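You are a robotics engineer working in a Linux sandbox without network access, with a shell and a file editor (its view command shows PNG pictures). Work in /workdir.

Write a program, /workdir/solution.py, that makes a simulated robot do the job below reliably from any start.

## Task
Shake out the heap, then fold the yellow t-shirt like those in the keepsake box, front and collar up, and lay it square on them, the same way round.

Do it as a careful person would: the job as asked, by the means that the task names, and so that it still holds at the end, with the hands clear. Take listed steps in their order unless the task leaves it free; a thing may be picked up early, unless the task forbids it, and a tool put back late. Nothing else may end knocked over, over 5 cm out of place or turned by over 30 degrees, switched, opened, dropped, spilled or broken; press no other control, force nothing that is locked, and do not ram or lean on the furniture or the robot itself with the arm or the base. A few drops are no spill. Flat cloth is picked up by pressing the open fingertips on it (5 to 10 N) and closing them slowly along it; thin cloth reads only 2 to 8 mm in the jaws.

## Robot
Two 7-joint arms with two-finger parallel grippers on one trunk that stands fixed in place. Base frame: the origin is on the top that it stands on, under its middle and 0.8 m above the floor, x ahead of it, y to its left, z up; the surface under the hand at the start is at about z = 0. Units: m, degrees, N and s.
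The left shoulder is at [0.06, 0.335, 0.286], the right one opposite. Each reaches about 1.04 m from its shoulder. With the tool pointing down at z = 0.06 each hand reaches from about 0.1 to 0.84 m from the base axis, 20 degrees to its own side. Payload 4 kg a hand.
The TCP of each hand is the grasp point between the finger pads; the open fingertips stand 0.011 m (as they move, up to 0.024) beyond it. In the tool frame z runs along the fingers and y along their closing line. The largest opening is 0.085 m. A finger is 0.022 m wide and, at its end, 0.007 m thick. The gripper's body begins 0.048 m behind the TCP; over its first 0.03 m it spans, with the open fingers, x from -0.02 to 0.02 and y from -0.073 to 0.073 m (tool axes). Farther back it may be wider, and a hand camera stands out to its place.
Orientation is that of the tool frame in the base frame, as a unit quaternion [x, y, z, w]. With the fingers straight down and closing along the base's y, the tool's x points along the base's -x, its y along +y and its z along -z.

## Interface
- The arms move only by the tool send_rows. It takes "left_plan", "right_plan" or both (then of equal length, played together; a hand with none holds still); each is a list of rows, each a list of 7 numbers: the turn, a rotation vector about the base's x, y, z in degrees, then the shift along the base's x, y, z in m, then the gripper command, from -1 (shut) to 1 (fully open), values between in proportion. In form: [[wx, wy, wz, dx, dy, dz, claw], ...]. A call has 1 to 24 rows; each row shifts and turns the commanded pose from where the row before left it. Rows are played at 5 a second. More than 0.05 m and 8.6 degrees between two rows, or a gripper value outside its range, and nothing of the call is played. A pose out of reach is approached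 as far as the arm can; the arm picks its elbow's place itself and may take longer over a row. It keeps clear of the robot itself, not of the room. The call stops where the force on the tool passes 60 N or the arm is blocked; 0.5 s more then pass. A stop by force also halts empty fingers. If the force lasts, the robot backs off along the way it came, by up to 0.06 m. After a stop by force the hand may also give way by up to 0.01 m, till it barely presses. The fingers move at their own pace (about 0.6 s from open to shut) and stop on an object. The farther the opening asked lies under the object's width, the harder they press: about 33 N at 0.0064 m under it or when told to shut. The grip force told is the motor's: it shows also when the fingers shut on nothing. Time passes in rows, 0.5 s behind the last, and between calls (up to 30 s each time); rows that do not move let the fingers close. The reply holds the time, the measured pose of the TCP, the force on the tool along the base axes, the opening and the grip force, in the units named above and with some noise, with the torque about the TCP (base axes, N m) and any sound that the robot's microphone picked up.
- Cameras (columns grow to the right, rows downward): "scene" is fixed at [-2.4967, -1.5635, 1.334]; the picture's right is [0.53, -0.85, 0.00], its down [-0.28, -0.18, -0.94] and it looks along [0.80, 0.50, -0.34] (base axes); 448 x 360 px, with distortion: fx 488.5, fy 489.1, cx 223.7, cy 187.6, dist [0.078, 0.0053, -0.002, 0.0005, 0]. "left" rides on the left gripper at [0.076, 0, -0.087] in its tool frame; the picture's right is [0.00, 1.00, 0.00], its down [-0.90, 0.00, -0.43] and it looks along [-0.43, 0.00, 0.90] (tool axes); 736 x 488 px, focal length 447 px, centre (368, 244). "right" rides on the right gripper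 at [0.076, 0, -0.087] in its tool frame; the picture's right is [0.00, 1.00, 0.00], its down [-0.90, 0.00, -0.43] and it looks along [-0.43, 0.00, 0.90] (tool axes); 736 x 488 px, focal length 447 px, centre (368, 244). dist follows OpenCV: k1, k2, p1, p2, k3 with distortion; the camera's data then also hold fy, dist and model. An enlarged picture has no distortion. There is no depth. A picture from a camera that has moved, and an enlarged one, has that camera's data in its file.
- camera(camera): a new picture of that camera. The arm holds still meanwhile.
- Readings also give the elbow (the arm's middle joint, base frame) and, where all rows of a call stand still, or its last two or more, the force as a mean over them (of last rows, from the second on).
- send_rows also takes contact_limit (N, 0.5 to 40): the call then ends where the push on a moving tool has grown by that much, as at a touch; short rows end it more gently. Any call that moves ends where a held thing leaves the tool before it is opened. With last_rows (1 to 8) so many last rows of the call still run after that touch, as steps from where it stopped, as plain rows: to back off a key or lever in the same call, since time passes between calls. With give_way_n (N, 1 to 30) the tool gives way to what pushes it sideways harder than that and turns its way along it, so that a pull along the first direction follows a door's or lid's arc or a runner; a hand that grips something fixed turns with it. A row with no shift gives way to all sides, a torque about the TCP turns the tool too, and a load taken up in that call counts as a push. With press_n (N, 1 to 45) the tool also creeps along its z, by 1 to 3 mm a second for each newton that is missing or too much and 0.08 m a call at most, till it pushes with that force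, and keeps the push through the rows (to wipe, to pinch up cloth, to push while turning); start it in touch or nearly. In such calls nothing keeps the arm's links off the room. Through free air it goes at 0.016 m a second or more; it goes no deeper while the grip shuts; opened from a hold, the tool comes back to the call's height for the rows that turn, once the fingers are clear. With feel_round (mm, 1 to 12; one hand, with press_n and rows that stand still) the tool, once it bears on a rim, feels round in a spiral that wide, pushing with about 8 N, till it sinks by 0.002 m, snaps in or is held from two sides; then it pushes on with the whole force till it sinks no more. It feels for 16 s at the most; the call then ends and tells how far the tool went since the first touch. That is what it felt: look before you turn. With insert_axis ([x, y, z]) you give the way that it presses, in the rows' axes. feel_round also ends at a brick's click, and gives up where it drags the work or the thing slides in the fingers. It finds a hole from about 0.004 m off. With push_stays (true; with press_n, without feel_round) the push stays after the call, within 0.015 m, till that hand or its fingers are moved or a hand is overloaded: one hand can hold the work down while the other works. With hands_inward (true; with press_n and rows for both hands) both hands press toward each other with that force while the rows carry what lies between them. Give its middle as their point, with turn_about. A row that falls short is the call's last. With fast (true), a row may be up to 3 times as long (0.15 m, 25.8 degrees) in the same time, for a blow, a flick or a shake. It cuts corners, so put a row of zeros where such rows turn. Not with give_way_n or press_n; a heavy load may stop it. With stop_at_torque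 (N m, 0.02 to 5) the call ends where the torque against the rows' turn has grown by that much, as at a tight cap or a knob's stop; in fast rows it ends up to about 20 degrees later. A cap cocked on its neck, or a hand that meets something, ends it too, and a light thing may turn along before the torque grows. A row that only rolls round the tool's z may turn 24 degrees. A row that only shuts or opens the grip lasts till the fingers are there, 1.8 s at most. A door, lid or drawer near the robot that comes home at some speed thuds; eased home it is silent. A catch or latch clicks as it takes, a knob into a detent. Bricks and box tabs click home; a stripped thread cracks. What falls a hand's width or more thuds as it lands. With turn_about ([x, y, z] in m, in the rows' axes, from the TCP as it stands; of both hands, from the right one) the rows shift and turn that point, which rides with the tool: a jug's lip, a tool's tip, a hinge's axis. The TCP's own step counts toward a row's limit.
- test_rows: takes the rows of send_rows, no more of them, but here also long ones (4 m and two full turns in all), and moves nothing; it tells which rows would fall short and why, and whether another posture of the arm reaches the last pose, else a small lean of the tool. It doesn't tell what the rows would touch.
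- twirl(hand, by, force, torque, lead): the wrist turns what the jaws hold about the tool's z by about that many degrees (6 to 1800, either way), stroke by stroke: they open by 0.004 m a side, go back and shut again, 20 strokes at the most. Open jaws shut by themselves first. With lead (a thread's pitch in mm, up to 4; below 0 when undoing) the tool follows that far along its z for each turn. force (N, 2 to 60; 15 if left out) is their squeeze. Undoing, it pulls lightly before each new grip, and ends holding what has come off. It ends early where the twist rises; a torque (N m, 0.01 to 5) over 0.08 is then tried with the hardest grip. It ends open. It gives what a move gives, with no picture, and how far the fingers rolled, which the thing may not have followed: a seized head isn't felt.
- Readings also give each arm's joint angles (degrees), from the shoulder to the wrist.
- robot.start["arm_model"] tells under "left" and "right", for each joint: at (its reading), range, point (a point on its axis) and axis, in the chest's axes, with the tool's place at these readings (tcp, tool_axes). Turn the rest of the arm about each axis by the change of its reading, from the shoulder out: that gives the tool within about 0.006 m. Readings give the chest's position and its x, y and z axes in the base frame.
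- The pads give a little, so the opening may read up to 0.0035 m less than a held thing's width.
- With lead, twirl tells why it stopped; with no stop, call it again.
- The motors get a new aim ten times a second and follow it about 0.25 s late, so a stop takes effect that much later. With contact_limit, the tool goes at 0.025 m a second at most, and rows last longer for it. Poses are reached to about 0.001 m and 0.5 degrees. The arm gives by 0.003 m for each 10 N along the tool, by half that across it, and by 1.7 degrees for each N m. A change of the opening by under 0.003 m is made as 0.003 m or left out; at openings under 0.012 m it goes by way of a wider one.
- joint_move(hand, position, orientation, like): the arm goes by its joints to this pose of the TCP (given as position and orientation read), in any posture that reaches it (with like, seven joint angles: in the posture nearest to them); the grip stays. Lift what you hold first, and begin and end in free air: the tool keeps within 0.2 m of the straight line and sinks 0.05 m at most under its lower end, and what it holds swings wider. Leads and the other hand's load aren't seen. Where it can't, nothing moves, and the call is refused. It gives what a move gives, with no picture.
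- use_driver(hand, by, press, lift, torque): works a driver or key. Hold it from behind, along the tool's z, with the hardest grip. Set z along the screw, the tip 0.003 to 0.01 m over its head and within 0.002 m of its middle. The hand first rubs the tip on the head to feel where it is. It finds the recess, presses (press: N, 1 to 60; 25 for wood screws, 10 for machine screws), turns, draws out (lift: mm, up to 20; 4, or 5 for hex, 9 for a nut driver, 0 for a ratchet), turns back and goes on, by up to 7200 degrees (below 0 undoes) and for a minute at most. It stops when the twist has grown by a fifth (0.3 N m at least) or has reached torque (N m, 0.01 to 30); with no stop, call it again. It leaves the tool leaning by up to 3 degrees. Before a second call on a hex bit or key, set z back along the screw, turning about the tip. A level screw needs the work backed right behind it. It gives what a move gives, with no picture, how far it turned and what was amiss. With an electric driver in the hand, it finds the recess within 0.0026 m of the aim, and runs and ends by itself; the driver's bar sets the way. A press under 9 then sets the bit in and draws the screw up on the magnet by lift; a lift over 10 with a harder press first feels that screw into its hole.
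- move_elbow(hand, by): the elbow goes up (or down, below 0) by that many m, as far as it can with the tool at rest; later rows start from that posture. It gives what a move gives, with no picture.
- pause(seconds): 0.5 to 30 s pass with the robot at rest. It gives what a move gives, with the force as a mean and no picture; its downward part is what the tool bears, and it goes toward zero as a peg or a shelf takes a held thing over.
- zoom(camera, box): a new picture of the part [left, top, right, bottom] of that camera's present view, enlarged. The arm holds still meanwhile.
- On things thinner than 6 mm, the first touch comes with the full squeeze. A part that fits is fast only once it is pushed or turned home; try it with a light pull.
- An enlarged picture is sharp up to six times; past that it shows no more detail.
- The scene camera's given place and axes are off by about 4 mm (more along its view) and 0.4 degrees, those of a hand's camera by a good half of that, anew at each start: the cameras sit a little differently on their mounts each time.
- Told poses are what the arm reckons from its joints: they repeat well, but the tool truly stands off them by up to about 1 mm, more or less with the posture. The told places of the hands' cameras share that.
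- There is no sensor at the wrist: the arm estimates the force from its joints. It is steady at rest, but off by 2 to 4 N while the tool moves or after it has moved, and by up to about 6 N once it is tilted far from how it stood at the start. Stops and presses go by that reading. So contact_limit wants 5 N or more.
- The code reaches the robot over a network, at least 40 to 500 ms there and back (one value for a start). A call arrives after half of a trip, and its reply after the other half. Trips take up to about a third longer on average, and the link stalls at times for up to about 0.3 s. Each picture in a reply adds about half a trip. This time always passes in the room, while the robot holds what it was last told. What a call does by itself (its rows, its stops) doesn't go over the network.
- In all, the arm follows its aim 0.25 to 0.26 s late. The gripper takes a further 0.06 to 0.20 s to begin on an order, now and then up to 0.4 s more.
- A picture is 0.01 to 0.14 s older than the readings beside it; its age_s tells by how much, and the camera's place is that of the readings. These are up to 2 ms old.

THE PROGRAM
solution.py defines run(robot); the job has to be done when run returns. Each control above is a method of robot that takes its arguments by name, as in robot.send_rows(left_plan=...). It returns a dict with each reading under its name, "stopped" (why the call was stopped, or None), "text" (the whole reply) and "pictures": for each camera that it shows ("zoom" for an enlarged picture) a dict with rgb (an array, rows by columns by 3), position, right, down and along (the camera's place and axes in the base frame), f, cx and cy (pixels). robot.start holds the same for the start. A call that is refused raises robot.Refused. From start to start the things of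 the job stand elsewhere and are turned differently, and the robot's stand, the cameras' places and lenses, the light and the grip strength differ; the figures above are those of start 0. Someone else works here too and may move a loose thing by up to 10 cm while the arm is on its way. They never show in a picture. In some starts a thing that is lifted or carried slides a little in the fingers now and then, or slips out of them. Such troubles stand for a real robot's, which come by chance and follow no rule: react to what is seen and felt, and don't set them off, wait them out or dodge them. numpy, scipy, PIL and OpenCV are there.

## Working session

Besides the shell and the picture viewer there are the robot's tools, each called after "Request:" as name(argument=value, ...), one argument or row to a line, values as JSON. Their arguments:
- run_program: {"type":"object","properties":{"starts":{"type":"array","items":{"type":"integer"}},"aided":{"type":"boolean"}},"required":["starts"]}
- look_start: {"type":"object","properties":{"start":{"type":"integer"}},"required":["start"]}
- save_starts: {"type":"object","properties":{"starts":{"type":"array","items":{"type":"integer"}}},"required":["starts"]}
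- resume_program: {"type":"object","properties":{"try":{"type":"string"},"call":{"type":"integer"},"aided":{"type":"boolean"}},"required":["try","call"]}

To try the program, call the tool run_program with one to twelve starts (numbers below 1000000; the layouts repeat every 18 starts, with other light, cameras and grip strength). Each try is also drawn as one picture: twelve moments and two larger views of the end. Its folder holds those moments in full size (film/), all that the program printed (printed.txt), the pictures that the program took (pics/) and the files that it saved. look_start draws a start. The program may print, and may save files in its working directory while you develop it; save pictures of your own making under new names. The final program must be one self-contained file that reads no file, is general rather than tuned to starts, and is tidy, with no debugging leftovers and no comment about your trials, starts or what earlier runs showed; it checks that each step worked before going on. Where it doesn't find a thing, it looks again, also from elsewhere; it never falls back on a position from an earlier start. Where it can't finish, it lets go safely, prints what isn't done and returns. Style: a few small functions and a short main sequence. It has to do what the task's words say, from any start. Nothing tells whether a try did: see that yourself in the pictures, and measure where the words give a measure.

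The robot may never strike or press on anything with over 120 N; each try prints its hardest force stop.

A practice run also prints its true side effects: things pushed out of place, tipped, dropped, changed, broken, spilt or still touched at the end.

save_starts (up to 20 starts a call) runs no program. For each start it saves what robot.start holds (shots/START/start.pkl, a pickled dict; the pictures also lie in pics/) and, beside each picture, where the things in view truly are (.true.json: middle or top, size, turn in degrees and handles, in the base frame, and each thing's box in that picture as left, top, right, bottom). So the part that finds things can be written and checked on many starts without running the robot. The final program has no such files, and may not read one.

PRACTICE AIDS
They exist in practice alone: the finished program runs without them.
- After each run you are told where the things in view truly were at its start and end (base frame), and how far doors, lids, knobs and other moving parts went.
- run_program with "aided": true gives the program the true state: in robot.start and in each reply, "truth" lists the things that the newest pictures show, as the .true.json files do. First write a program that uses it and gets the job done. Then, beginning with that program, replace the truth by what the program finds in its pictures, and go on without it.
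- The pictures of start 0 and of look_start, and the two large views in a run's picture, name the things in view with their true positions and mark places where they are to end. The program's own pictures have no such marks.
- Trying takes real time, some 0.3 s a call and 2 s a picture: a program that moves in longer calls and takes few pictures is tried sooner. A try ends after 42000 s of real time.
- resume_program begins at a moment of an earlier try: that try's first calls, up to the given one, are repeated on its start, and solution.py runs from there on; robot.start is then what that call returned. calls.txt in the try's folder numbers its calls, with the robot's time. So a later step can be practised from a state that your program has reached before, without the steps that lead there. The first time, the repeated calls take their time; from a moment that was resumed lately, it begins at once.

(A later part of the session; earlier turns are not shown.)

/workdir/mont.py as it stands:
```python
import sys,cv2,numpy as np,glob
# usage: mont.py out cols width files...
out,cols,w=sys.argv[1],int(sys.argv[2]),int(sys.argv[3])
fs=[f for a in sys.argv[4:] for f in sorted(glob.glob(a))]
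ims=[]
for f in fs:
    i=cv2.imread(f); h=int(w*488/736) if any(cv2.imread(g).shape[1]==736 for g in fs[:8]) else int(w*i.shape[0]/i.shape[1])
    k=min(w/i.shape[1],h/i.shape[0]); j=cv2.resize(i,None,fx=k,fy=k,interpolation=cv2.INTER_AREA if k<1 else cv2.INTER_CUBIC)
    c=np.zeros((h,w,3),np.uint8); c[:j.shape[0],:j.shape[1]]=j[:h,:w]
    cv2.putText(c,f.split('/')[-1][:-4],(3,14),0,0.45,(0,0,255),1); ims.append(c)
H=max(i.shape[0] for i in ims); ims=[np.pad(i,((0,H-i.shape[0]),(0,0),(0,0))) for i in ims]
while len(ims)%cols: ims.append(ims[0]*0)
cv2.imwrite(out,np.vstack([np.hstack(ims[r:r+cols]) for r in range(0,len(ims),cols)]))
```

Request:
run_program(
  starts=[8,15,2,9],
  aided=true,
)

```text
start 8: the program ran to its end; ended at 131 s after 50 calls; force stops 0; side effects: none; picture: runs/008_start8/film.png
truly, at the start (base frame, m): small yellow t-shirt middle [0.123, 0.156, 0.023], its own corners (two of the hem, then the upper outer ends) [[0.211, 0.179, 0.002], [0.138, 0.235, 0.015], [0.063, 0.241, 0.011], [0.163, 0.056, 0.001]], the middle of its top edge [0.014, 0.184, 0.015], 24% lying open; label printer print key middle [0.484, 0.597, 0.029], slid to -0.0 (shut 0.0, open 0.003); label printer z key middle [0.484, 0.65, 0.029], slid to -0.0 (shut 0.0, open 0.003); label printer y key middle [0.484, 0.673, 0.029], slid to -0.0 (shut 0.0, open 0.003); label printer r key middle [0.511, 0.628, 0.029], slid to -0.0 (shut 0.0, open 0.003); label printer q key middle [0.511, 0.65, 0.029], slid to -0.0 (shut 0.0, open 0.003); label printer x key middle [0.484, 0.695, 0.029], slid to -0.0 (shut 0.0, open 0.003); label printer p key middle [0.511, 0.673, 0.029], slid to -0.0 (shut 0.0, open 0.003); label printer i key middle [0.538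, 0.628, 0.029], slid to -0.0 (shut 0.0, open 0.003); label printer o key middle [0.511, 0.695, 0.029], slid to -0.0 (shut 0.0, open 0.003); label printer w key middle [0.484, 0.718, 0.029], slid to -0.0 (shut 0.0, open 0.003); label printer delete key middle [0.538, 0.597, 0.029], slid to -0.0 (shut 0.0, open 0.003); rubber stamp middle [0.42, 0.51, 0.039], turned 90.0 degrees; label printer h key middle [0.538, 0.65, 0.029], slid to -0.0 (shut 0.0, open 0.003); label printer g key middle [0.538, 0.673, 0.029], slid to -0.0 (shut 0.0, open 0.003); label printer n key middle [0.511, 0.718, 0.029], slid to -0.0 (shut 0.0, open 0.003)
truly, at the end (base frame, m): small yellow t-shirt middle [0.315, 0.028, 0.014], its own corners (two of the hem, then the upper outer ends) [[0.433, 0.085, 0.031], [0.211, 0.187, 0.002], [0.203, -0.058, 0.005], [0.376, 0.06, 0.007]], the middle of its top edge [0.362, -0.086, 0.002], 50% lying open; rubber stamp middle [0.42, 0.51, 0.039], turned 90.0 degrees; loan card middle [0.28, 0.5, 0.001], turned -180.0 degrees; label printer print key middle [0.484, 0.597, 0.029], slid to -0.0 (shut 0.0, open 0.003); ink pad middle [0.32, 0.63, 0.008], turned -90.0 degrees; label printer delete key middle [0.538, 0.597, 0.029], slid to -0.0 (shut 0.0, open 0.003); hole punch lever middle [0.688, 0.42, 0.114], turned to -0.0 degrees (shut 0.0, open 48.0); folded blue t-shirt middle [0.079, 0.526, 0.034], turned -89.0 degrees; hole punch middle [0.648, 0.42, 0.034], turned -90.0 degrees; folded pink t-shirt middle [0.075, 0.519, 0.014], turned -91.0 degrees; keepsake box middle [0.078, 0.52, 0.012], turned -90.0 degrees; label printer middle [0.557, 0.732, 0.025], turned -90.0 degrees; embossing press lever middle [0.676, 0.16, 0.118], turned to -0.0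 degrees (shut 0.0, open 48.0)
truly, parts that move: label printer print key slides from 0 (shut) to 3 (open) mm: -0 at the start, -0 to -0 on the way, -0 at the end; label printer z key slides from 0 (shut) to 3 (open) mm: -0 at the start, -0 to -0 on the way, -0 at the end; label printer y key slides from 0 (shut) to 3 (open) mm: -0 at the start, -0 to -0 on the way, -0 at the end; label printer r key slides from 0 (shut) to 3 (open) mm: -0 at the start, -0 to -0 on the way, -0 at the end; label printer q key slides from 0 (shut) to 3 (open) mm: -0 at the start, -0 to -0 on the way, -0 at the end; label printer x key slides from 0 (shut) to 3 (open) mm: -0 at the start, -0 to -0 on the way, -0 at the end; label printer p key slides from 0 (shut) to 3 (open) mm: -0 at the start, -0 to -0 on the way, -0 at the end; label printer i key slides from 0 (shut) to 3 (open) mm: -0 at the start, -0 to -0 on the way, -0 at the end

start 15: the program ran to its end; ended at 162 s after 56 calls; force stops 0; side effects: none; picture: runs/008_start15/film.png
truly, at the start (base frame, m): small yellow t-shirt middle [0.042, -0.176, 0.023], its own corners (two of the hem, then the upper outer ends) [[-0.04, -0.215, 0.002], [0.041, -0.256, 0.015], [0.116, -0.249, 0.011], [-0.016, -0.085, 0.001]], the middle of its top edge [0.154, -0.184, 0.015], 24% lying open; folded blue t-shirt middle [0.021, -0.526, 0.034], turned 91.0 degrees; folded pink t-shirt middle [0.025, -0.519, 0.014], turned 89.0 degrees
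truly, at the end (base frame, m): small yellow t-shirt middle [-0.25, -0.043, 0.012], its own corners (two of the hem, then the upper outer ends) [[-0.374, -0.157, 0.007], [-0.369, 0.11, 0.008], [-0.151, 0.106, 0.001], [-0.183, -0.173, 0.014]], the middle of its top edge [-0.169, -0.072, 0.002], 56% lying open; rubber stamp middle [-0.32, -0.51, 0.039], turned -90.0 degrees; hole punch lever middle [-0.588, -0.42, 0.114], turned to -0.0 degrees (shut 0.0, open 48.0); label printer print key middle [-0.384, -0.597, 0.029], slid to -0.0 (shut 0.0, open 0.003); label printer delete key middle [-0.438, -0.597, 0.029], slid to -0.0 (shut 0.0, open 0.003); hole punch middle [-0.548, -0.42, 0.034], turned 90.0 degrees; label printer r key middle [-0.411, -0.628, 0.029], slid to -0.0 (shut 0.0, open 0.003); label printer i key middle [-0.438, -0.628, 0.029], slid to -0.0 (shut 0.0, open 0.003); loan card middle [-0.18, -0.5, 0.001], turned 0.0 degrees; label printer z key middle [-0.384, -0.65, 0.029], slid to -0.0 (shut 0.0, open 0.003); label printer q key middle [-0.411, -0.65, 0.029], slid to -0.0 (shut 0.0, open 0.003); tape lid middle [-0.505, -0.634, 0.053], turned to -0.0 degrees (shut 0.0, open 105.0); label printer h key middle [-0.438, -0.65, 0.029], slid to -0.0 (shut 0.0, open 0.003); label printer y key middle [-0.384, -0.673, 0.029], slid to -0.0 (shut 0.0, open 0.003); label printer p key middle [-0.411, -0.673, 0.029], slid to -0.0 (shut 0.0, open 0.003); label printer x key middle [-0.384, -0.695, 0.029], slid to -0.0 (shut 0.0, open 0.003)
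truly, parts that move: embossing press lever turns from 0 (shut) to 48 (open) degrees: -0 at the start, -0 to -0 on the way, -0 at the end; hole punch lever turns from 0 (shut) to 48 (open) degrees: -0 at the start, -0 to -0 on the way, -0 at the end; booklet stapler lever turns from 0 (shut) to 48 (open) degrees: -0 at the start, -0 to -0 on the way, -0 at the end; label printer delete key slides from 0 (shut) to 3 (open) mm: -0 at the start, -0 to -0 on the way, -0 at the end; label printer print key slides from 0 (shut) to 3 (open) mm: -0 at the start, -0 to -0 on the way, -0 at the end; tape lid turns from 0 (shut) to 105 (open) degrees: -0 at the start, -0 to -0 on the way, -0 at the end; label printer i key slides from 0 (shut) to 3 (open) mm: -0 at the start, -0 to -0 on the way, -0 at the end; label printer r key slides from 0 (shut) to 3 (open) mm: -0 at the start, -0 to -0 on the way, -0 at the end

start 2: the program ran to its end; ended at 178 s after 56 calls; force stops 0; side effects: none; picture: runs/008_start2/film.png
truly, at the start (base frame, m): small yellow t-shirt middle [-0.03, -0.184, 0.023], its own corners (two of the hem, then the upper outer ends) [[-0.116, -0.215, 0.002], [-0.039, -0.264, 0.015], [0.036, -0.264, 0.011], [-0.078, -0.088, 0.001]], the middle of its top edge [0.08, -0.204, 0.015], 24% lying open
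truly, at the end (base frame, m): small yellow t-shirt middle [-0.246, -0.005, 0.012], its own corners (two of the hem, then the upper outer ends) [[-0.369, -0.166, 0.009], [-0.362, 0.101, 0.006], [-0.168, 0.113, 0.001], [-0.149, -0.155, 0.001]], the middle of its top edge [-0.157, 0.04, 0.002], 58% lying open; rubber stamp middle [-0.32, -0.51, 0.039], turned -90.0 degrees; hole punch lever middle [-0.588, -0.42, 0.114], turned to -0.0 degrees (shut 0.0, open 48.0); label printer print key middle [-0.384, -0.597, 0.029], slid to -0.0 (shut 0.0, open 0.003); label printer delete key middle [-0.438, -0.597, 0.029], slid to -0.0 (shut 0.0, open 0.003); hole punch middle [-0.548, -0.42, 0.034], turned 90.0 degrees; label printer r key middle [-0.411, -0.628, 0.029], slid to -0.0 (shut 0.0, open 0.003); label printer i key middle [-0.438, -0.628, 0.029], slid to -0.0 (shut 0.0, open 0.003); loan card middle [-0.18, -0.5, 0.001], turned 0.0 degrees; label printer z key middle [-0.384, -0.65, 0.029], slid to -0.0 (shut 0.0, open 0.003); label printer q key middle [-0.411, -0.65, 0.029], slid to -0.0 (shut 0.0, open 0.003); tape lid middle [-0.506, -0.634, 0.053], turned to -0.0 degrees (shut 0.0, open 105.0); label printer h key middle [-0.438, -0.65, 0.029], slid to -0.0 (shut 0.0, open 0.003); label printer y key middle [-0.384, -0.673, 0.029], slid to -0.0 (shut 0.0, open 0.003); ink pad middle [-0.22, -0.63, 0.008], turned 90.0 degrees; embossing press lever middle [-0.576, -0.16, 0.118], turned to -0.0 degrees (shut 0.0, open 48.0)
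truly, parts that move: embossing press lever turns from 0 (shut) to 48 (open) degrees: -0 at the start, -0 to -0 on the way, -0 at the end; hole punch lever turns from 0 (shut) to 48 (open) degrees: -0 at the start, -0 to -0 on the way, -0 at the end; booklet stapler lever turns from 0 (shut) to 48 (open) degrees: -0 at the start, -0 to -0 on the way, -0 at the end; eyelet press lever turns from 0 (shut) to 48 (open) degrees: -0 at the start, -0 to -0 on the way, -0 at the end; shavings drawer slides from 0 (shut) to 52 (open) mm: 0 at the start, 0 to 0 on the way, 0 at the end; label printer delete key slides from 0 (shut) to 3 (open) mm: -0 at the start, -0 to -0 on the way, -0 at the end; label printer print key slides from 0 (shut) to 3 (open) mm: -0 at the start, -0 to -0 on the way, -0 at the end; tape lid turns from 0 (shut) to 105 (open) degrees: -0 at the start, -0 to -0 on the way, -0 at the end

start 9: the program ran to its end; ended at 118 s after 49 calls; force stops 0; side effects: none; picture: runs/008_start9/film.png
truly, at the start (base frame, m): small yellow t-shirt middle [0.079, 0.144, 0.023], its own corners (two of the hem, then the upper outer ends) [[0.162, 0.183, 0.002], [0.08, 0.224, 0.015], [0.006, 0.217, 0.011], [0.136, 0.052, 0.001]], the middle of its top edge [-0.033, 0.153, 0.015], 24% lying open; label printer print key middle [0.434, 0.597, 0.029], slid to -0.0 (shut 0.0, open 0.003); label printer z key middle [0.434, 0.651, 0.029], slid to -0.0 (shut 0.0, open 0.003); label printer r key middle [0.461, 0.628, 0.029], slid to -0.0 (shut 0.0, open 0.003); label printer q key middle [0.461, 0.651, 0.029], slid to -0.0 (shut 0.0, open 0.003); label printer y key middle [0.434, 0.673, 0.029], slid to -0.0 (shut 0.0, open 0.003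); label printer p key middle [0.461, 0.673, 0.029], slid to -0.0 (shut 0.0, open 0.003); label printer i key middle [0.488, 0.628, 0.029], slid to -0.0 (shut 0.0, open 0.003); label printer delete key middle [0.488, 0.597, 0.029], slid to -0.0 (shut 0.0, open 0.003); label printer h key middle [0.488, 0.651, 0.029], slid to -0.0 (shut 0.0, open 0.003); label printer x key middle [0.434, 0.696, 0.029], slid to -0.0 (shut 0.0, open 0.003); label printer g key middle [0.488, 0.673, 0.029], slid to -0.0 (shut 0.0, open 0.003); label printer o key middle [0.461, 0.696, 0.029], slid to -0.0 (shut 0.0, open 0.003); tape lid middle [0.555, 0.634, 0.053], turned to -0.0 degrees (shut 0.0, open 105.0); label printer w key middle [0.434, 0.718, 0.029], slid to -0.0 (shut 0.0, open 0.003); label printer f key middle [0.488, 0.696, 0.029], slid to -0.0 (shut 0.0, open 0.003)
truly, at the end (base frame, m): small yellow t-shirt middle [0.294, 0.041, 0.01], its own corners (two of the hem, then the upper outer ends) [[0.417, 0.169, 0.005], [0.42, -0.106, 0.01], [0.175, -0.115, 0.001], [0.251, 0.197, 0.001]], the middle of its top edge [0.239, 0.072, 0.002], 62% lying open; loan card middle [0.23, 0.5, 0.001], turned -180.0 degrees; label printer print key middle [0.434, 0.597, 0.029], slid to -0.0 (shut 0.0, open 0.003); hole punch lever middle [0.638, 0.42, 0.114], turned to -0.0 degrees (shut 0.0, open 48.0); label printer delete key middle [0.488, 0.597, 0.029], slid to -0.0 (shut 0.0, open 0.003); hole punch middle [0.597, 0.42, 0.034], turned -90.0 degrees; ink pad middle [0.27, 0.63, 0.008], turned -90.0 degrees; tape lid middle [0.555, 0.634, 0.053], turned to -0.0 degrees (shut 0.0, open 105.0); embossing press lever middle [0.626, 0.16, 0.118], turned to -0.0 degrees (shut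 0.0, open 48.0); label printer middle [0.507, 0.733, 0.025], turned -90.0 degrees; rechargeable battery middle [0.28, 0.75, 0.025], turned 90.0 degrees; folded blue t-shirt middle [0.029, 0.526, 0.034], turned -89.0 degrees; folded pink t-shirt middle [0.024, 0.519, 0.014], turned -91.0 degrees; keepsake box middle [0.028, 0.52, 0.012], turned -90.0 degrees; embossing press middle [0.597, 0.16, 0.036], turned -90.0 degrees
truly, parts that move: label printer print key slides from 0 (shut) to 3 (open) mm: -0 at the start, -0 to -0 on the way, -0 at the end; label printer z key slides from 0 (shut) to 3 (open) mm: -0 at the start, -0 to -0 on the way, -0 at the end; label printer r key slides from 0 (shut) to 3 (open) mm: -0 at the start, -0 to -0 on the way, -0 at the end; label printer q key slides from 0 (shut) to 3 (open) mm: -0 at the start, -0 to -0 on the way, -0 at the end; label printer y key slides from 0 (shut) to 3 (open) mm: -0 at the start, -0 to -0 on the way, -0 at the end; label printer p key slides from 0 (shut) to 3 (open) mm: -0 at the start, -0 to -0 on the way, -0 at the end; label printer i key slides from 0 (shut) to 3 (open) mm: -0 at the start, -0 to -0 on the way, -0 at the end; label printer delete key slides from 0 (shut) to 3 (open) mm: -0 at the start, -0 to -0 on the way, -0 at the end
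```

```bash
cd /workdir; for s in 8 15 2 9; do tail -1 runs/008_start$s/log.txt | cut -c1-7; grep -E "STOP|REFUS|pair" runs/008_start$s/log.txt | cut -c1-130; done; grep -v -E "lows|start|ready" runs/008_start15/log.txt | sed -e 's/ q\[[^]]*\]//g' -e 's/centre=.*own_corners=//' | cut -c1-170 | tail -20; python3 mont.py my/a.png 6 260 $(for s in 8 15 2 9; do for i in 1 2 3; do ls runs/008_start$s/top*_$i.png; done; done)
```

```text
[1063] 
[ 606] pair [array([0.216, 0.202]), array([ 0.389, -0.192])] variant 0
[1071] 
[ 610] pair [array([0.18 , 0.203]), array([ 0.336, -0.188])] variant 1
[1187] 
[ 686] pair [array([0.177, 0.164]), array([ 0.364, -0.199])] variant 0
[ 956] 
[ 554] pair [array([0.222, 0.21 ]), array([ 0.384, -0.189])] variant 1
[ 532] level t 86.5 +1:[0.26 0.217 0.36 ][-60  0 -50] F[ 0.5 -1.1 0.4] gap0.0027 -1:[ 0.26 -0.156 0.36 ][60 0 50] F[-0.5 -2.1 -2.4] gap0.0036
[ 585] laid t 89.9 +1:[0.345 0.216 0.033][-60  0 -50] F[ 0.2 -1.3 2.6] gap0.0027 -1:[ 0.345 -0.157 0.035][60 0 50] F[ 0.5 -1.1 -1.3] gap0.0036
[ 610] survey t 96.3 +1:[0.361 0.421 0.251][0 0 0] F[-1.1 -0.5 0.7] gap0.0853 -1:[ 0.26 -0.001 0.509][90 0 25] F[-1. -0.4 -0.2] gap0.0853
[ 610] TRUTH [[0.33, 0.245, 0.005], [0.188, 0.073, 0.018], [0.349, -0.182, 0.002], [0.209, 0.184, 0.001]] lies_open=0.54 neck=[0.21, -0.045, 0.002]
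[ 610] pair [array([0.18 , 0.203]), array([ 0.336, -0.188])] variant 1
[ 618] down t 101.2 +1:[0.191 0.193 0.023][-46  0  0] F[-0.3 0.6 7.6] gap0.0408 -1:[ 0.341 -0.175 0.022][67 0 0] F[-1.1 -1.  2.8] gap0.0396
[ 718] shut t 112.3 +1:[0.19 0.193 0.025][-46  0  0] F[-1. -0.2 5.1] gap0.0044 -1:[ 0.341 -0.174 0.024][67 0 0] F[-0.6 -0.3 -0.9] gap0.0044
[ 776] sleeves t 118.5 +1:[0.281 0.228 0.419][-90  0 -35] F[-0.5 -0.6 1.8] gap0.0044 -1:[ 0.28 -0.169 0.42 ][90 0 35] F[ 1. -0.4 -1. ] gap0.0044
[ 780] TRUTH [[0.27, 0.169, 0.14], [0.291, -0.116, 0.165], [0.281, -0.162, 0.4], [0.28, 0.204, 0.412]] lies_open=0.19 neck=[0.243, 0.014, 0.315]
[ 831] laid t 124.3 +1:[0.345 0.229 0.035][-90 -20 -35] F[-0.5 -1.7 2.6] gap0.004 -1:[ 0.345 -0.168 0.035][ 90 -20 35] F[-0.5 -0.7 -0.6] gap0.0044
[ 849] survey t 131.3 +1:[0.36 0.42 0.249][0 0 0] F[-0.6 -0.2 -0.1] gap0.0853 -1:[ 0.261 -0.002 0.508][90 0 25] F[ 1.6 0.3 -0.8] gap0.0853
[ 849] TRUTH [[0.135, 0.156, 0.001], [0.123, -0.109, 0.002], [0.338, -0.185, 0.003], [0.332, 0.209, 0.017]] lies_open=0.6 neck=[0.235, 0.016, 0.013]
[ 849] TRUTH [[0.135, 0.156, 0.001], [0.123, -0.109, 0.002], [0.338, -0.185, 0.003], [0.332, 0.209, 0.017]] lies_open=0.6 neck=[0.235, 0.016, 0.013]
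[ 857] down t 137.6 +1:[0.141 0.143 0.027][-94 -5 -11] F[ 0.5 -0.2 10.1] gap0.0404 -1:[ 0.13 -0.098 0.026][86 -2 12] F[ 0.3 -0.7 8. ] gap0.0404
[ 944] shut t 144.5 +1:[0.139 0.143 0.028][-94 -5 -10] F[-2.1 0.1 14.6] gap0.006 -1:[ 0.13 -0.097 0.027][86 -2 12] F[ 1.5 -1.  5.6] gap0.004
[1000] hem t 149.9 +1:[0.27 0.153 0.418][-90  0 -25] F[-1.  0.2 0.4] gap0.0048 -1:[ 0.269 -0.095 0.418][90 0 25] F[ 1.4 0.5 -0.7] gap0.004
[1004] TRUTH [[0.271, 0.157, 0.387], [0.262, -0.109, 0.39], [0.276, -0.113, 0.107], [0.306, 0.173, 0.154]] lies_open=0.14 neck=[0.243, 0.066, 0.072]
[1048] laid t 154.5 +1:[0.386 0.152 0.035][-90 -20 -25] F[-1.9 -0.3 3.7] gap0.0048 -1:[ 0.385 -0.092 0.034][ 90 -20 25] F[-0.5 -2.1 0.7] gap0.004
[1071] survey t 161.8 +1:[0.359 0.419 0.249][0 0 0] F[-0.3 -0.7 -0.3] gap0.0853 -1:[ 0.26 -0.   0.509][90 0 25] F[-0.3 -1.6 -0.2] gap0.0853
[1071] TRUTH [[0.374, 0.157, 0.007], [0.369, -0.11, 0.008], [0.151, -0.106, 0.001], [0.183, 0.173, 0.014]] lies_open=0.56 neck=[0.169, 0.072, 0.002]
```

View /workdir/my/a.png

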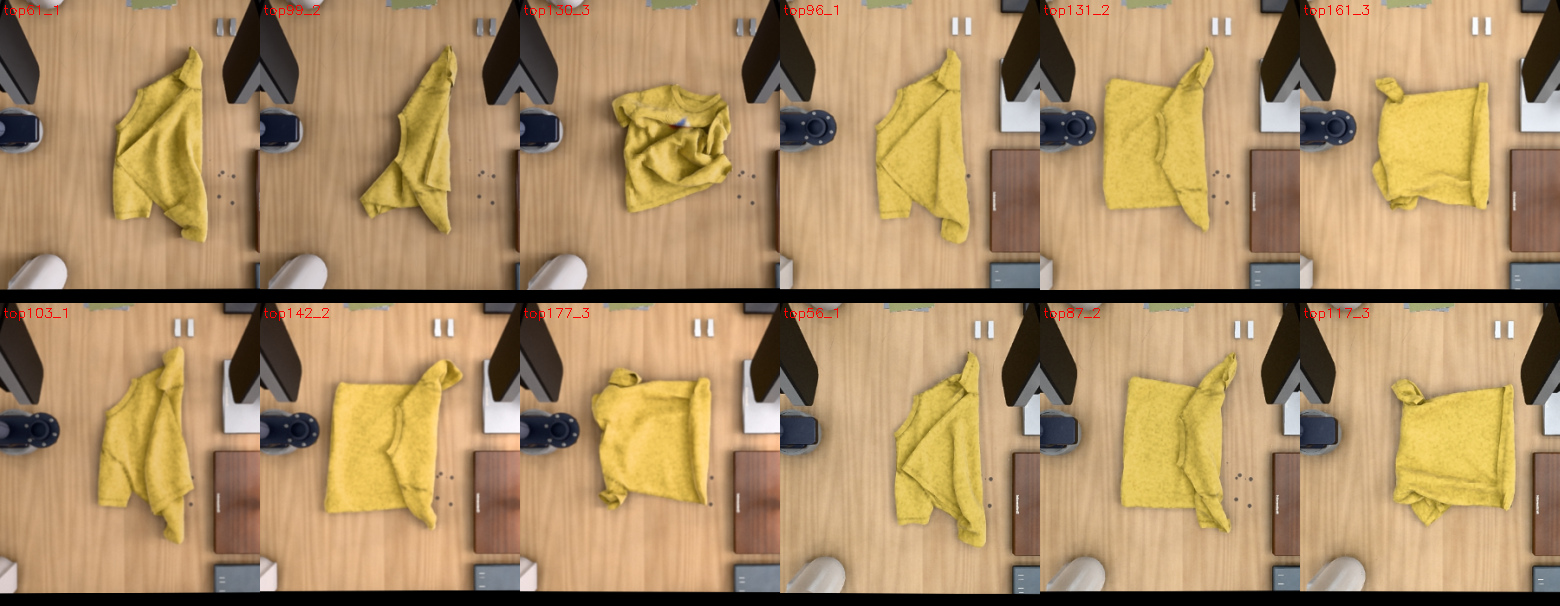

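```bash
cd /workdir; ls runs/008_start15/pics/*.png | xargs -n1 basename | tr '\n' ' '; tail -22 runs/008_start15/calls.txt | tr '\n' ';'; python3 mont.py my/a.png 3 520 $(ls runs/008_start15/pics/*.png | tail -7 | grep -v XXX | sed -n '2,7p')
```

```text
000_left.png 000_right.png 000_scene.png 023_left.png 026_left.png 034_right.png 036_right.png 046_left.png 054_right.png 055_left.png 060_left.png 066_right.png 069_right.png 070_left.png 075_left.png 35 101.2 s send_rows;36 112.3 s send_rows;37 116.1 s send_rows;38 118.5 s send_rows;39 118.7 s camera;40 118.9 s camera;41 124.3 s send_rows;42 126.9 s send_rows;43 131.3 s send_rows;44 131.4 s camera;45 135.9 s send_rows;46 137.6 s send_rows;47 144.5 s send_rows;48 144.6 s camera;49 147.4 s send_rows;50 149.9 s send_rows;51 150.0 s camera;52 150.2 s camera;53 154.5 s send_rows;54 157.5 s send_rows;55 161.8 s send_rows;56 161.9 s camera;
```

View /workdir/my/a.png

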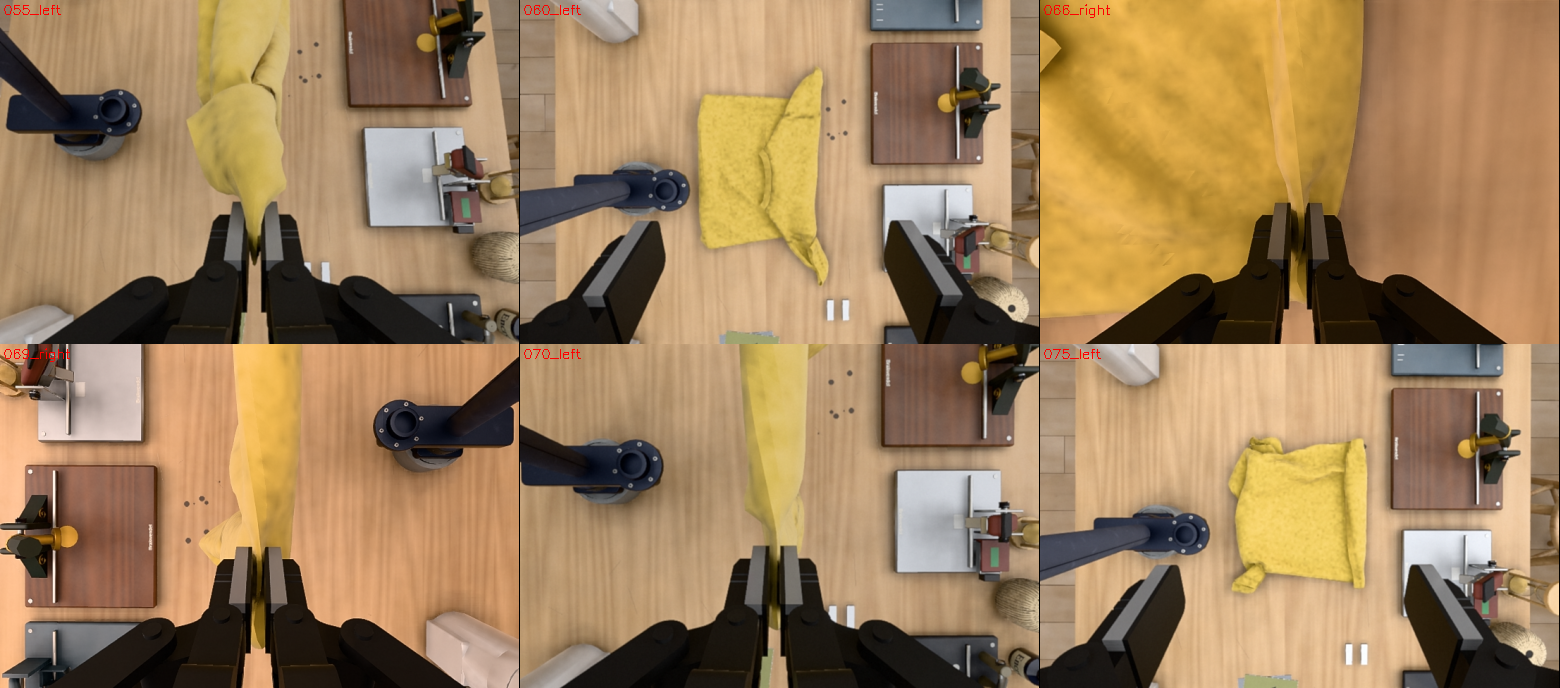

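```bash
cd /workdir && ls && cat lib.py
```

```text
e1.py
e2.py
e3.py
e4.py
e5.py
kin.py
lib.py
mk.sh
mont.py
my
pics
runs
shots
solution.py
start0
import numpy as np, pickle, time, cv2
from scipy.spatial.transform import Rotation as Rot

_f = open('log.txt', 'w'); _t0 = time.time()
def print(*a):
    _f.write('[%4.0f] ' % (time.time() - _t0) + ' '.join(map(str, a)) + '\n'); _f.flush()
np.set_printoptions(precision=3, suppress=True, linewidth=200)

def pose(x, y, z, heading=0.0, lean=(0.0, 0.0)):
    return np.array([x, y, z, heading, *lean], float)

def attitude(p):
    return Rot.from_rotvec([p[5], -p[4], 0], degrees=True) * Rot.from_euler('xz', [180, p[3]], degrees=True)

def unit(deg): return np.array([np.cos(np.radians(deg)), np.sin(np.radians(deg))])
def bearing(v): return np.degrees(np.arctan2(v[1], v[0]))
def wrap(a, period=360): return (a + period / 2) % period - period / 2

def eye_pose(eye, heading, pitch=0.0):
    """camera at eye; pitch 0 looks straight down, pitch>0 looks toward heading"""
    p = pose(0, 0, 0, heading, unit(heading) * (25.5 + pitch))
    p[:3] = np.array(eye) - attitude(p).apply([0.076, 0, -0.087])
    return p

class Bot:
    def __init__(s, robot, ahead):
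        s.r = robot; s.st = dict(robot.start); s.ahead = ahead
        s.M = np.array([ahead, ahead, 1.0]); s.Q = Rot.from_euler('z', 0 if ahead > 0 else 180, degrees=True)
        s.name = {k: 'left' if k * ahead > 0 else 'right' for k in (1, -1)}
        s.base = {k: np.array([0.06 * ahead, 0.33 * k]) for k in (1, -1)}
        s.gap = {k: (s.get(k, 'finger_gap') if s.get(k, 'finger_gap') > 0.015 else 0.0) for k in (1, -1)}
    def get(s, k, what): return s.st[s.name[k] + '_' + what]
    def pos(s, k): return s.M * s.get(k, 'position')
    def rot(s, k): return s.Q * Rot.from_quat(s.get(k, 'orientation'))
    def pose(s, k):
        z = s.rot(k).apply([0, 0, 1]); n = np.hypot(z[0], z[1])
        lean = z[:2] / max(n, 1e-9) * np.degrees(np.arctan2(n, -z[2]))
        x = (Rot.from_rotvec([-lean[1], lean[0], 0], degrees=True) * s.rot(k)).apply([1, 0, 0])
        ref = 0
        q = s.get(k, 'joint angles')
        az = bearing((s.pos(k) - 0.31 * z)[:2] - s.base[k])
        ref = az - q[6] * (1 if s.name[k] == 'left' else -1)
        return pose(*s.pos(k), ref + wrap(bearing(x) - ref), lean)
    def up(s, r):
        s.st.update(r)
        if r.get('stopped'): print('STOPPED', r['stopped'])
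        return r
    def show(s, tag=''):
        print(tag, 't', s.st['t'], *[f"{k:+d}:{s.pose(k)[:3]}{s.pose(k)[3:].round().astype(int)} F{s.M*s.get(k,'contact_force')} gap{s.get(k,'finger_gap')} q{np.round(s.get(k,'joint angles')).astype(int).tolist()}".replace('  ',' ') for k in (1, -1)])
    def truth(s):
        T = s.st.get('truth', [])
        for t in T.get('things', []) if isinstance(T, dict) else T:
            if 'yellow' in t['name']:
                t = {k: (s.M * np.array(v) if k in ('centre', 'corners', 'own_corners', 'neck') else v) for k, v in t.items() if k not in ('name', 'box')}
                print('TRUTH', *[f'{k}={np.round(v,3).tolist() if not isinstance(v,str) else v}' for k, v in t.items() if k != 'corners']); return t
    def rows(s, plans, **kw):
        """plans: side -> rows [w3, d3, gap] in the table frame"""
        n = len(next(iter(plans.values())))
        for i in range(0, n, 24):
            args = {s.name[k] + '_plan': [[*map(float, s.M * x[:3]), *map(float, s.M * x[3:6]), float(np.clip(x[6] / .0425 - 1, -1, 1))] for x in map(np.array, p[i:i + 24])] for k, p in plans.items()}
            r = s.up(s.r.send_rows(**args, **kw))
            if r.get('stopped'): break
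        return r
    def path(s, ways, step=.045, turn=7.5, **kw):
        cur = {k: s.pose(k) for k in ways}; plans = {k: [] for k in ways}
        for i in range(len(next(iter(ways.values())))):
            n = 1
            for k in ways:
                d = ways[k][i] - cur[k]
                n = max(n, int(np.ceil(np.linalg.norm(d[:3]) / step)), int(np.ceil((abs(d[3]) + np.linalg.norm(d[4:])) / turn)))
            for k in ways:
                P = np.linspace(cur[k], ways[k][i], n + 1); cur[k] = ways[k][i]
                plans[k] += [[*(attitude(b) * attitude(a).inv()).as_rotvec(degrees=True), *(b - a)[:3], s.gap[k]] for a, b in zip(P, P[1:])]
        return s.rows(plans, **kw)
    def go(s, goal, **kw):
        return s.path({k: [g] for k, g in goal.items()}, **kw)
    def grip(s, gaps, n=1, **kw):
        plans = {k: [[0] * 6 + [v] for v in np.linspace(s.gap[k], g, n + 1)[1:]] for k, g in gaps.items()}
        s.gap.update(gaps)
        return s.rows(plans, **kw)
    def pinch(s, hands, force=7, n=3):
        s.rows({k: [[0] * 6 + [s.gap[k]]] * 3 for k in hands}, press_n=force); s.show('pressed')
        s.grip({k: 0 for k in hands}, n, press_n=force); s.show('pinched')
    def pic(s, cam, tag=None):
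        cam = s.name.get(cam, cam)
        r = s.r.camera(camera=cam); s.st.update({k: v for k, v in r.items() if k == 'truth'}); p = dict(r['pictures'][cam])
        for k in ('position', 'right', 'down', 'along'): p[k] = s.M * p[k]
        return p
    def jm(s, k, q):
        m = s.r.start['arm_model'][s.name[k]]
        R = np.eye(3); t = np.zeros(3)
        for p, a, d in zip(m['point'], m['axis'], np.radians(np.array(q) - m['at'])):
            p = np.array(p); Rj = Rot.from_rotvec(np.array(a) / np.linalg.norm(a) * d).as_matrix(); t = t + R @ (p - Rj @ p); R = R @ Rj
        p = R @ m['tcp'] + t + [0, 0, .2857]; o = Rot.from_matrix(R @ np.array(m['tool_axes']).T).as_quat()
        try:
            s.up(s.r.joint_move(hand=s.name[k], position=p.tolist(), orientation=o.tolist(), like=list(map(float, q)))); return True
        except s.r.Refused as e:
            print('REFUSED', k, q, e); return False
    def ready(s):
        if s.ahead < 0:
            for k in (1, -1):
                for q in ([0, 0, 0, 40, 0, 40, 0], [0, 0, -90, 30, 0, 40, 0], [0, 0, -160, 40, 0, 60, 0], [0, -15, -160, 90, 0, 75, 0]): s.jm(k, q)
        s.show('start')
        s.go({k: pose(.36, .22 * k, .3, -20 * k) for k in (1, -1)}); s.show('ready')

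def layout(robot):
    return 1 if robot.start['left_position'][1] > 0.3 else -1

def yellow(rgb):
    hsv = cv2.cvtColor(cv2.GaussianBlur(rgb, (0, 0), 1).astype(np.float32) / 255, cv2.COLOR_RGB2HSV)
    m = (hsv[..., 0] > 38) & (hsv[..., 0] < 62) & (hsv[..., 1] > .42) & (hsv[..., 2] > .1)
    return cv2.morphologyEx(m.astype(np.uint8), cv2.MORPH_OPEN, np.ones((3, 3), np.uint8))

def project(pic, P):
    d = np.asarray(P) - pic['position']; w = d @ pic['along']
    return np.stack([pic['cx'] + pic['f'] * (d @ pic['right']) / w, pic['cy'] + pic['f'] * (d @ pic['down']) / w], -1)

def rays(pic, u, v):
    d = pic['along'] + np.multiply.outer((u - pic['cx']) / pic['f'], pic['right']) + np.multiply.outer((v - pic['cy']) / pic['f'], pic['down'])
    return d / np.linalg.norm(d, axis=-1, keepdims=True)

def lowest_tip(pics, top):
    base = pics[1]['position'] - pics[0]['position']; base /= np.linalg.norm(base)
    fwd = top - pics[0]['position']; fwd[2] = 0; fwd -= base * (fwd @ base); dist = np.linalg.norm(fwd); fwd /= dist
    up = np.cross(base, fwd); up *= np.sign(up[2])
    A = np.zeros((3, 3)); r = np.zeros(3); lows = []
    for p in pics:
        n, lab, st, _ = cv2.connectedComponentsWithStats(yellow(p['rgb']))
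        if n < 2: return None
        v, u = np.nonzero(lab == 1 + np.argmax(st[1:, 4])); d = rays(p, u, v)
        h = dist * (d @ up) / (d @ fwd); lows.append(h.min())
        m = d[h < h.min() + .015].mean(0); m /= np.linalg.norm(m)
        N = np.eye(3) - np.outer(m, m); A += N; r += N @ p['position']
    print('lows', np.array(lows))
    return np.linalg.solve(A, r)

def tips(gap): return .024 - .013 * (gap / .085) ** 2.2

def fit(b, k, p, rmin=.265):
    p = p.copy(); out = p[:2] - b.base[k]; out /= np.linalg.norm(out)
    for _ in range(60):
        w = p[:3] - .31 * attitude(p).apply([0, 0, 1]) - [*b.base[k], .286]
        if np.linalg.norm(w) >= rmin: break
        p[4:] -= out
    return p

def shake(b, hands, amp=.06, n=2):
    sh = [[0, 0, 0, 0, 0, amp, 0], [0] * 7, [0, 0, 0, 0, 0, -amp, 0], [0] * 7] * n
    b.rows({k: sh for k in hands}, fast=True)

def touch_z(p, gap):
    R = attitude(p)
    return max(R.apply([x, y, tips(gap)])[2] * -1 for x in (-.011, .011) for y in (-gap / 2 - .004, gap / 2 + .004))

def quick_pinch(b, goal, gap=.04, sink=.0005, n=5):
    for k in goal: b.gap[k] = gap
    b.path({k: [np.r_[p[:2], .09, p[3:]], np.r_[p[:2], touch_z(p, gap) + .012, p[3:]], np.r_[p[:2], touch_z(p, gap) - sink, p[3:]]] for k, p in goal.items()}); b.show('down')
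    G = np.linspace(gap, 0, n + 1)
    b.rows({k: [[0, 0, 0, 0, 0, touch_z(p, g1) - touch_z(p, g0) + 1e-4, g1] for g0, g1 in zip(G, G[1:])] + [[0, 0, 0, 0, 0, 1e-4, 0]] for k, p in goal.items()})
    for k in goal: b.gap[k] = 0
    b.show('shut')

GX, GY, RES = (-.2, .6), (-.4, .8), .002
def topview(pic, z=.003):
    X, Y = np.meshgrid(np.arange(*GX, RES), np.arange(*GY, RES))
    uv = project(pic, np.dstack([X, Y, np.full_like(X, z)])).astype(np.float32)
    return cv2.remap(pic['rgb'], uv[..., 0], uv[..., 1], cv2.INTER_LINEAR)

def outline(pic, z=.003):
    cs, _ = cv2.findContours(yellow(pic['rgb']), cv2.RETR_EXTERNAL, cv2.CHAIN_APPROX_NONE)
    c = max(cs, key=cv2.contourArea)[:, 0].astype(float); d = rays(pic, c[:, 0], c[:, 1])
    return (pic['position'] + d * ((z - pic['position'][2]) / d[:, 2])[:, None])[:, :2]

def survey(b, X=.26):
    b.gap = {1: .085, -1: .085}
    up = {k: np.r_[b.pos(k)[:2], max(b.pos(k)[2], .12), b.pose(k)[3:]] for k in (1, -1)}
    b.path({-1: [up[-1], eye_pose([X, .03, .62], 90)], 1: [up[1], pose(.36, .42, .25, 0)]})
    pic = b.pic(-1); b.n = getattr(b, 'n', 0) + 1; b.show('survey'); b.truth()
    cv2.imwrite('top%d_%d.png' % (int(b.st['t']), b.n), topview(pic)[50:400, 75:375, ::-1])
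    return pic

def jaw_heading(b, k, at, closing, prefer=None):
    ref = bearing(at[:2] - b.base[k]) if prefer is None else prefer
    return ref + wrap(bearing(closing) + 90 - ref, 180)

def shut(b, hands, n=4):
    b.rows({k: [[0, 0, 0, 0, 0, .0006 * (-1) ** i, 0] for i in range(n)] for k in hands})
    for k in hands: b.gap[k] = 0

def release(b, hands, gap=.025, back=.07):
    plans = {}
    for k in hands:
        z = b.rot(k).apply([0, 0, 1]); b.gap[k] = gap
        plans[k] = [[0, 0, 0, *(-z * d), gap] for d in (.001, .001, .001, .01, .02, back - .033)]
    b.rows(plans)
```

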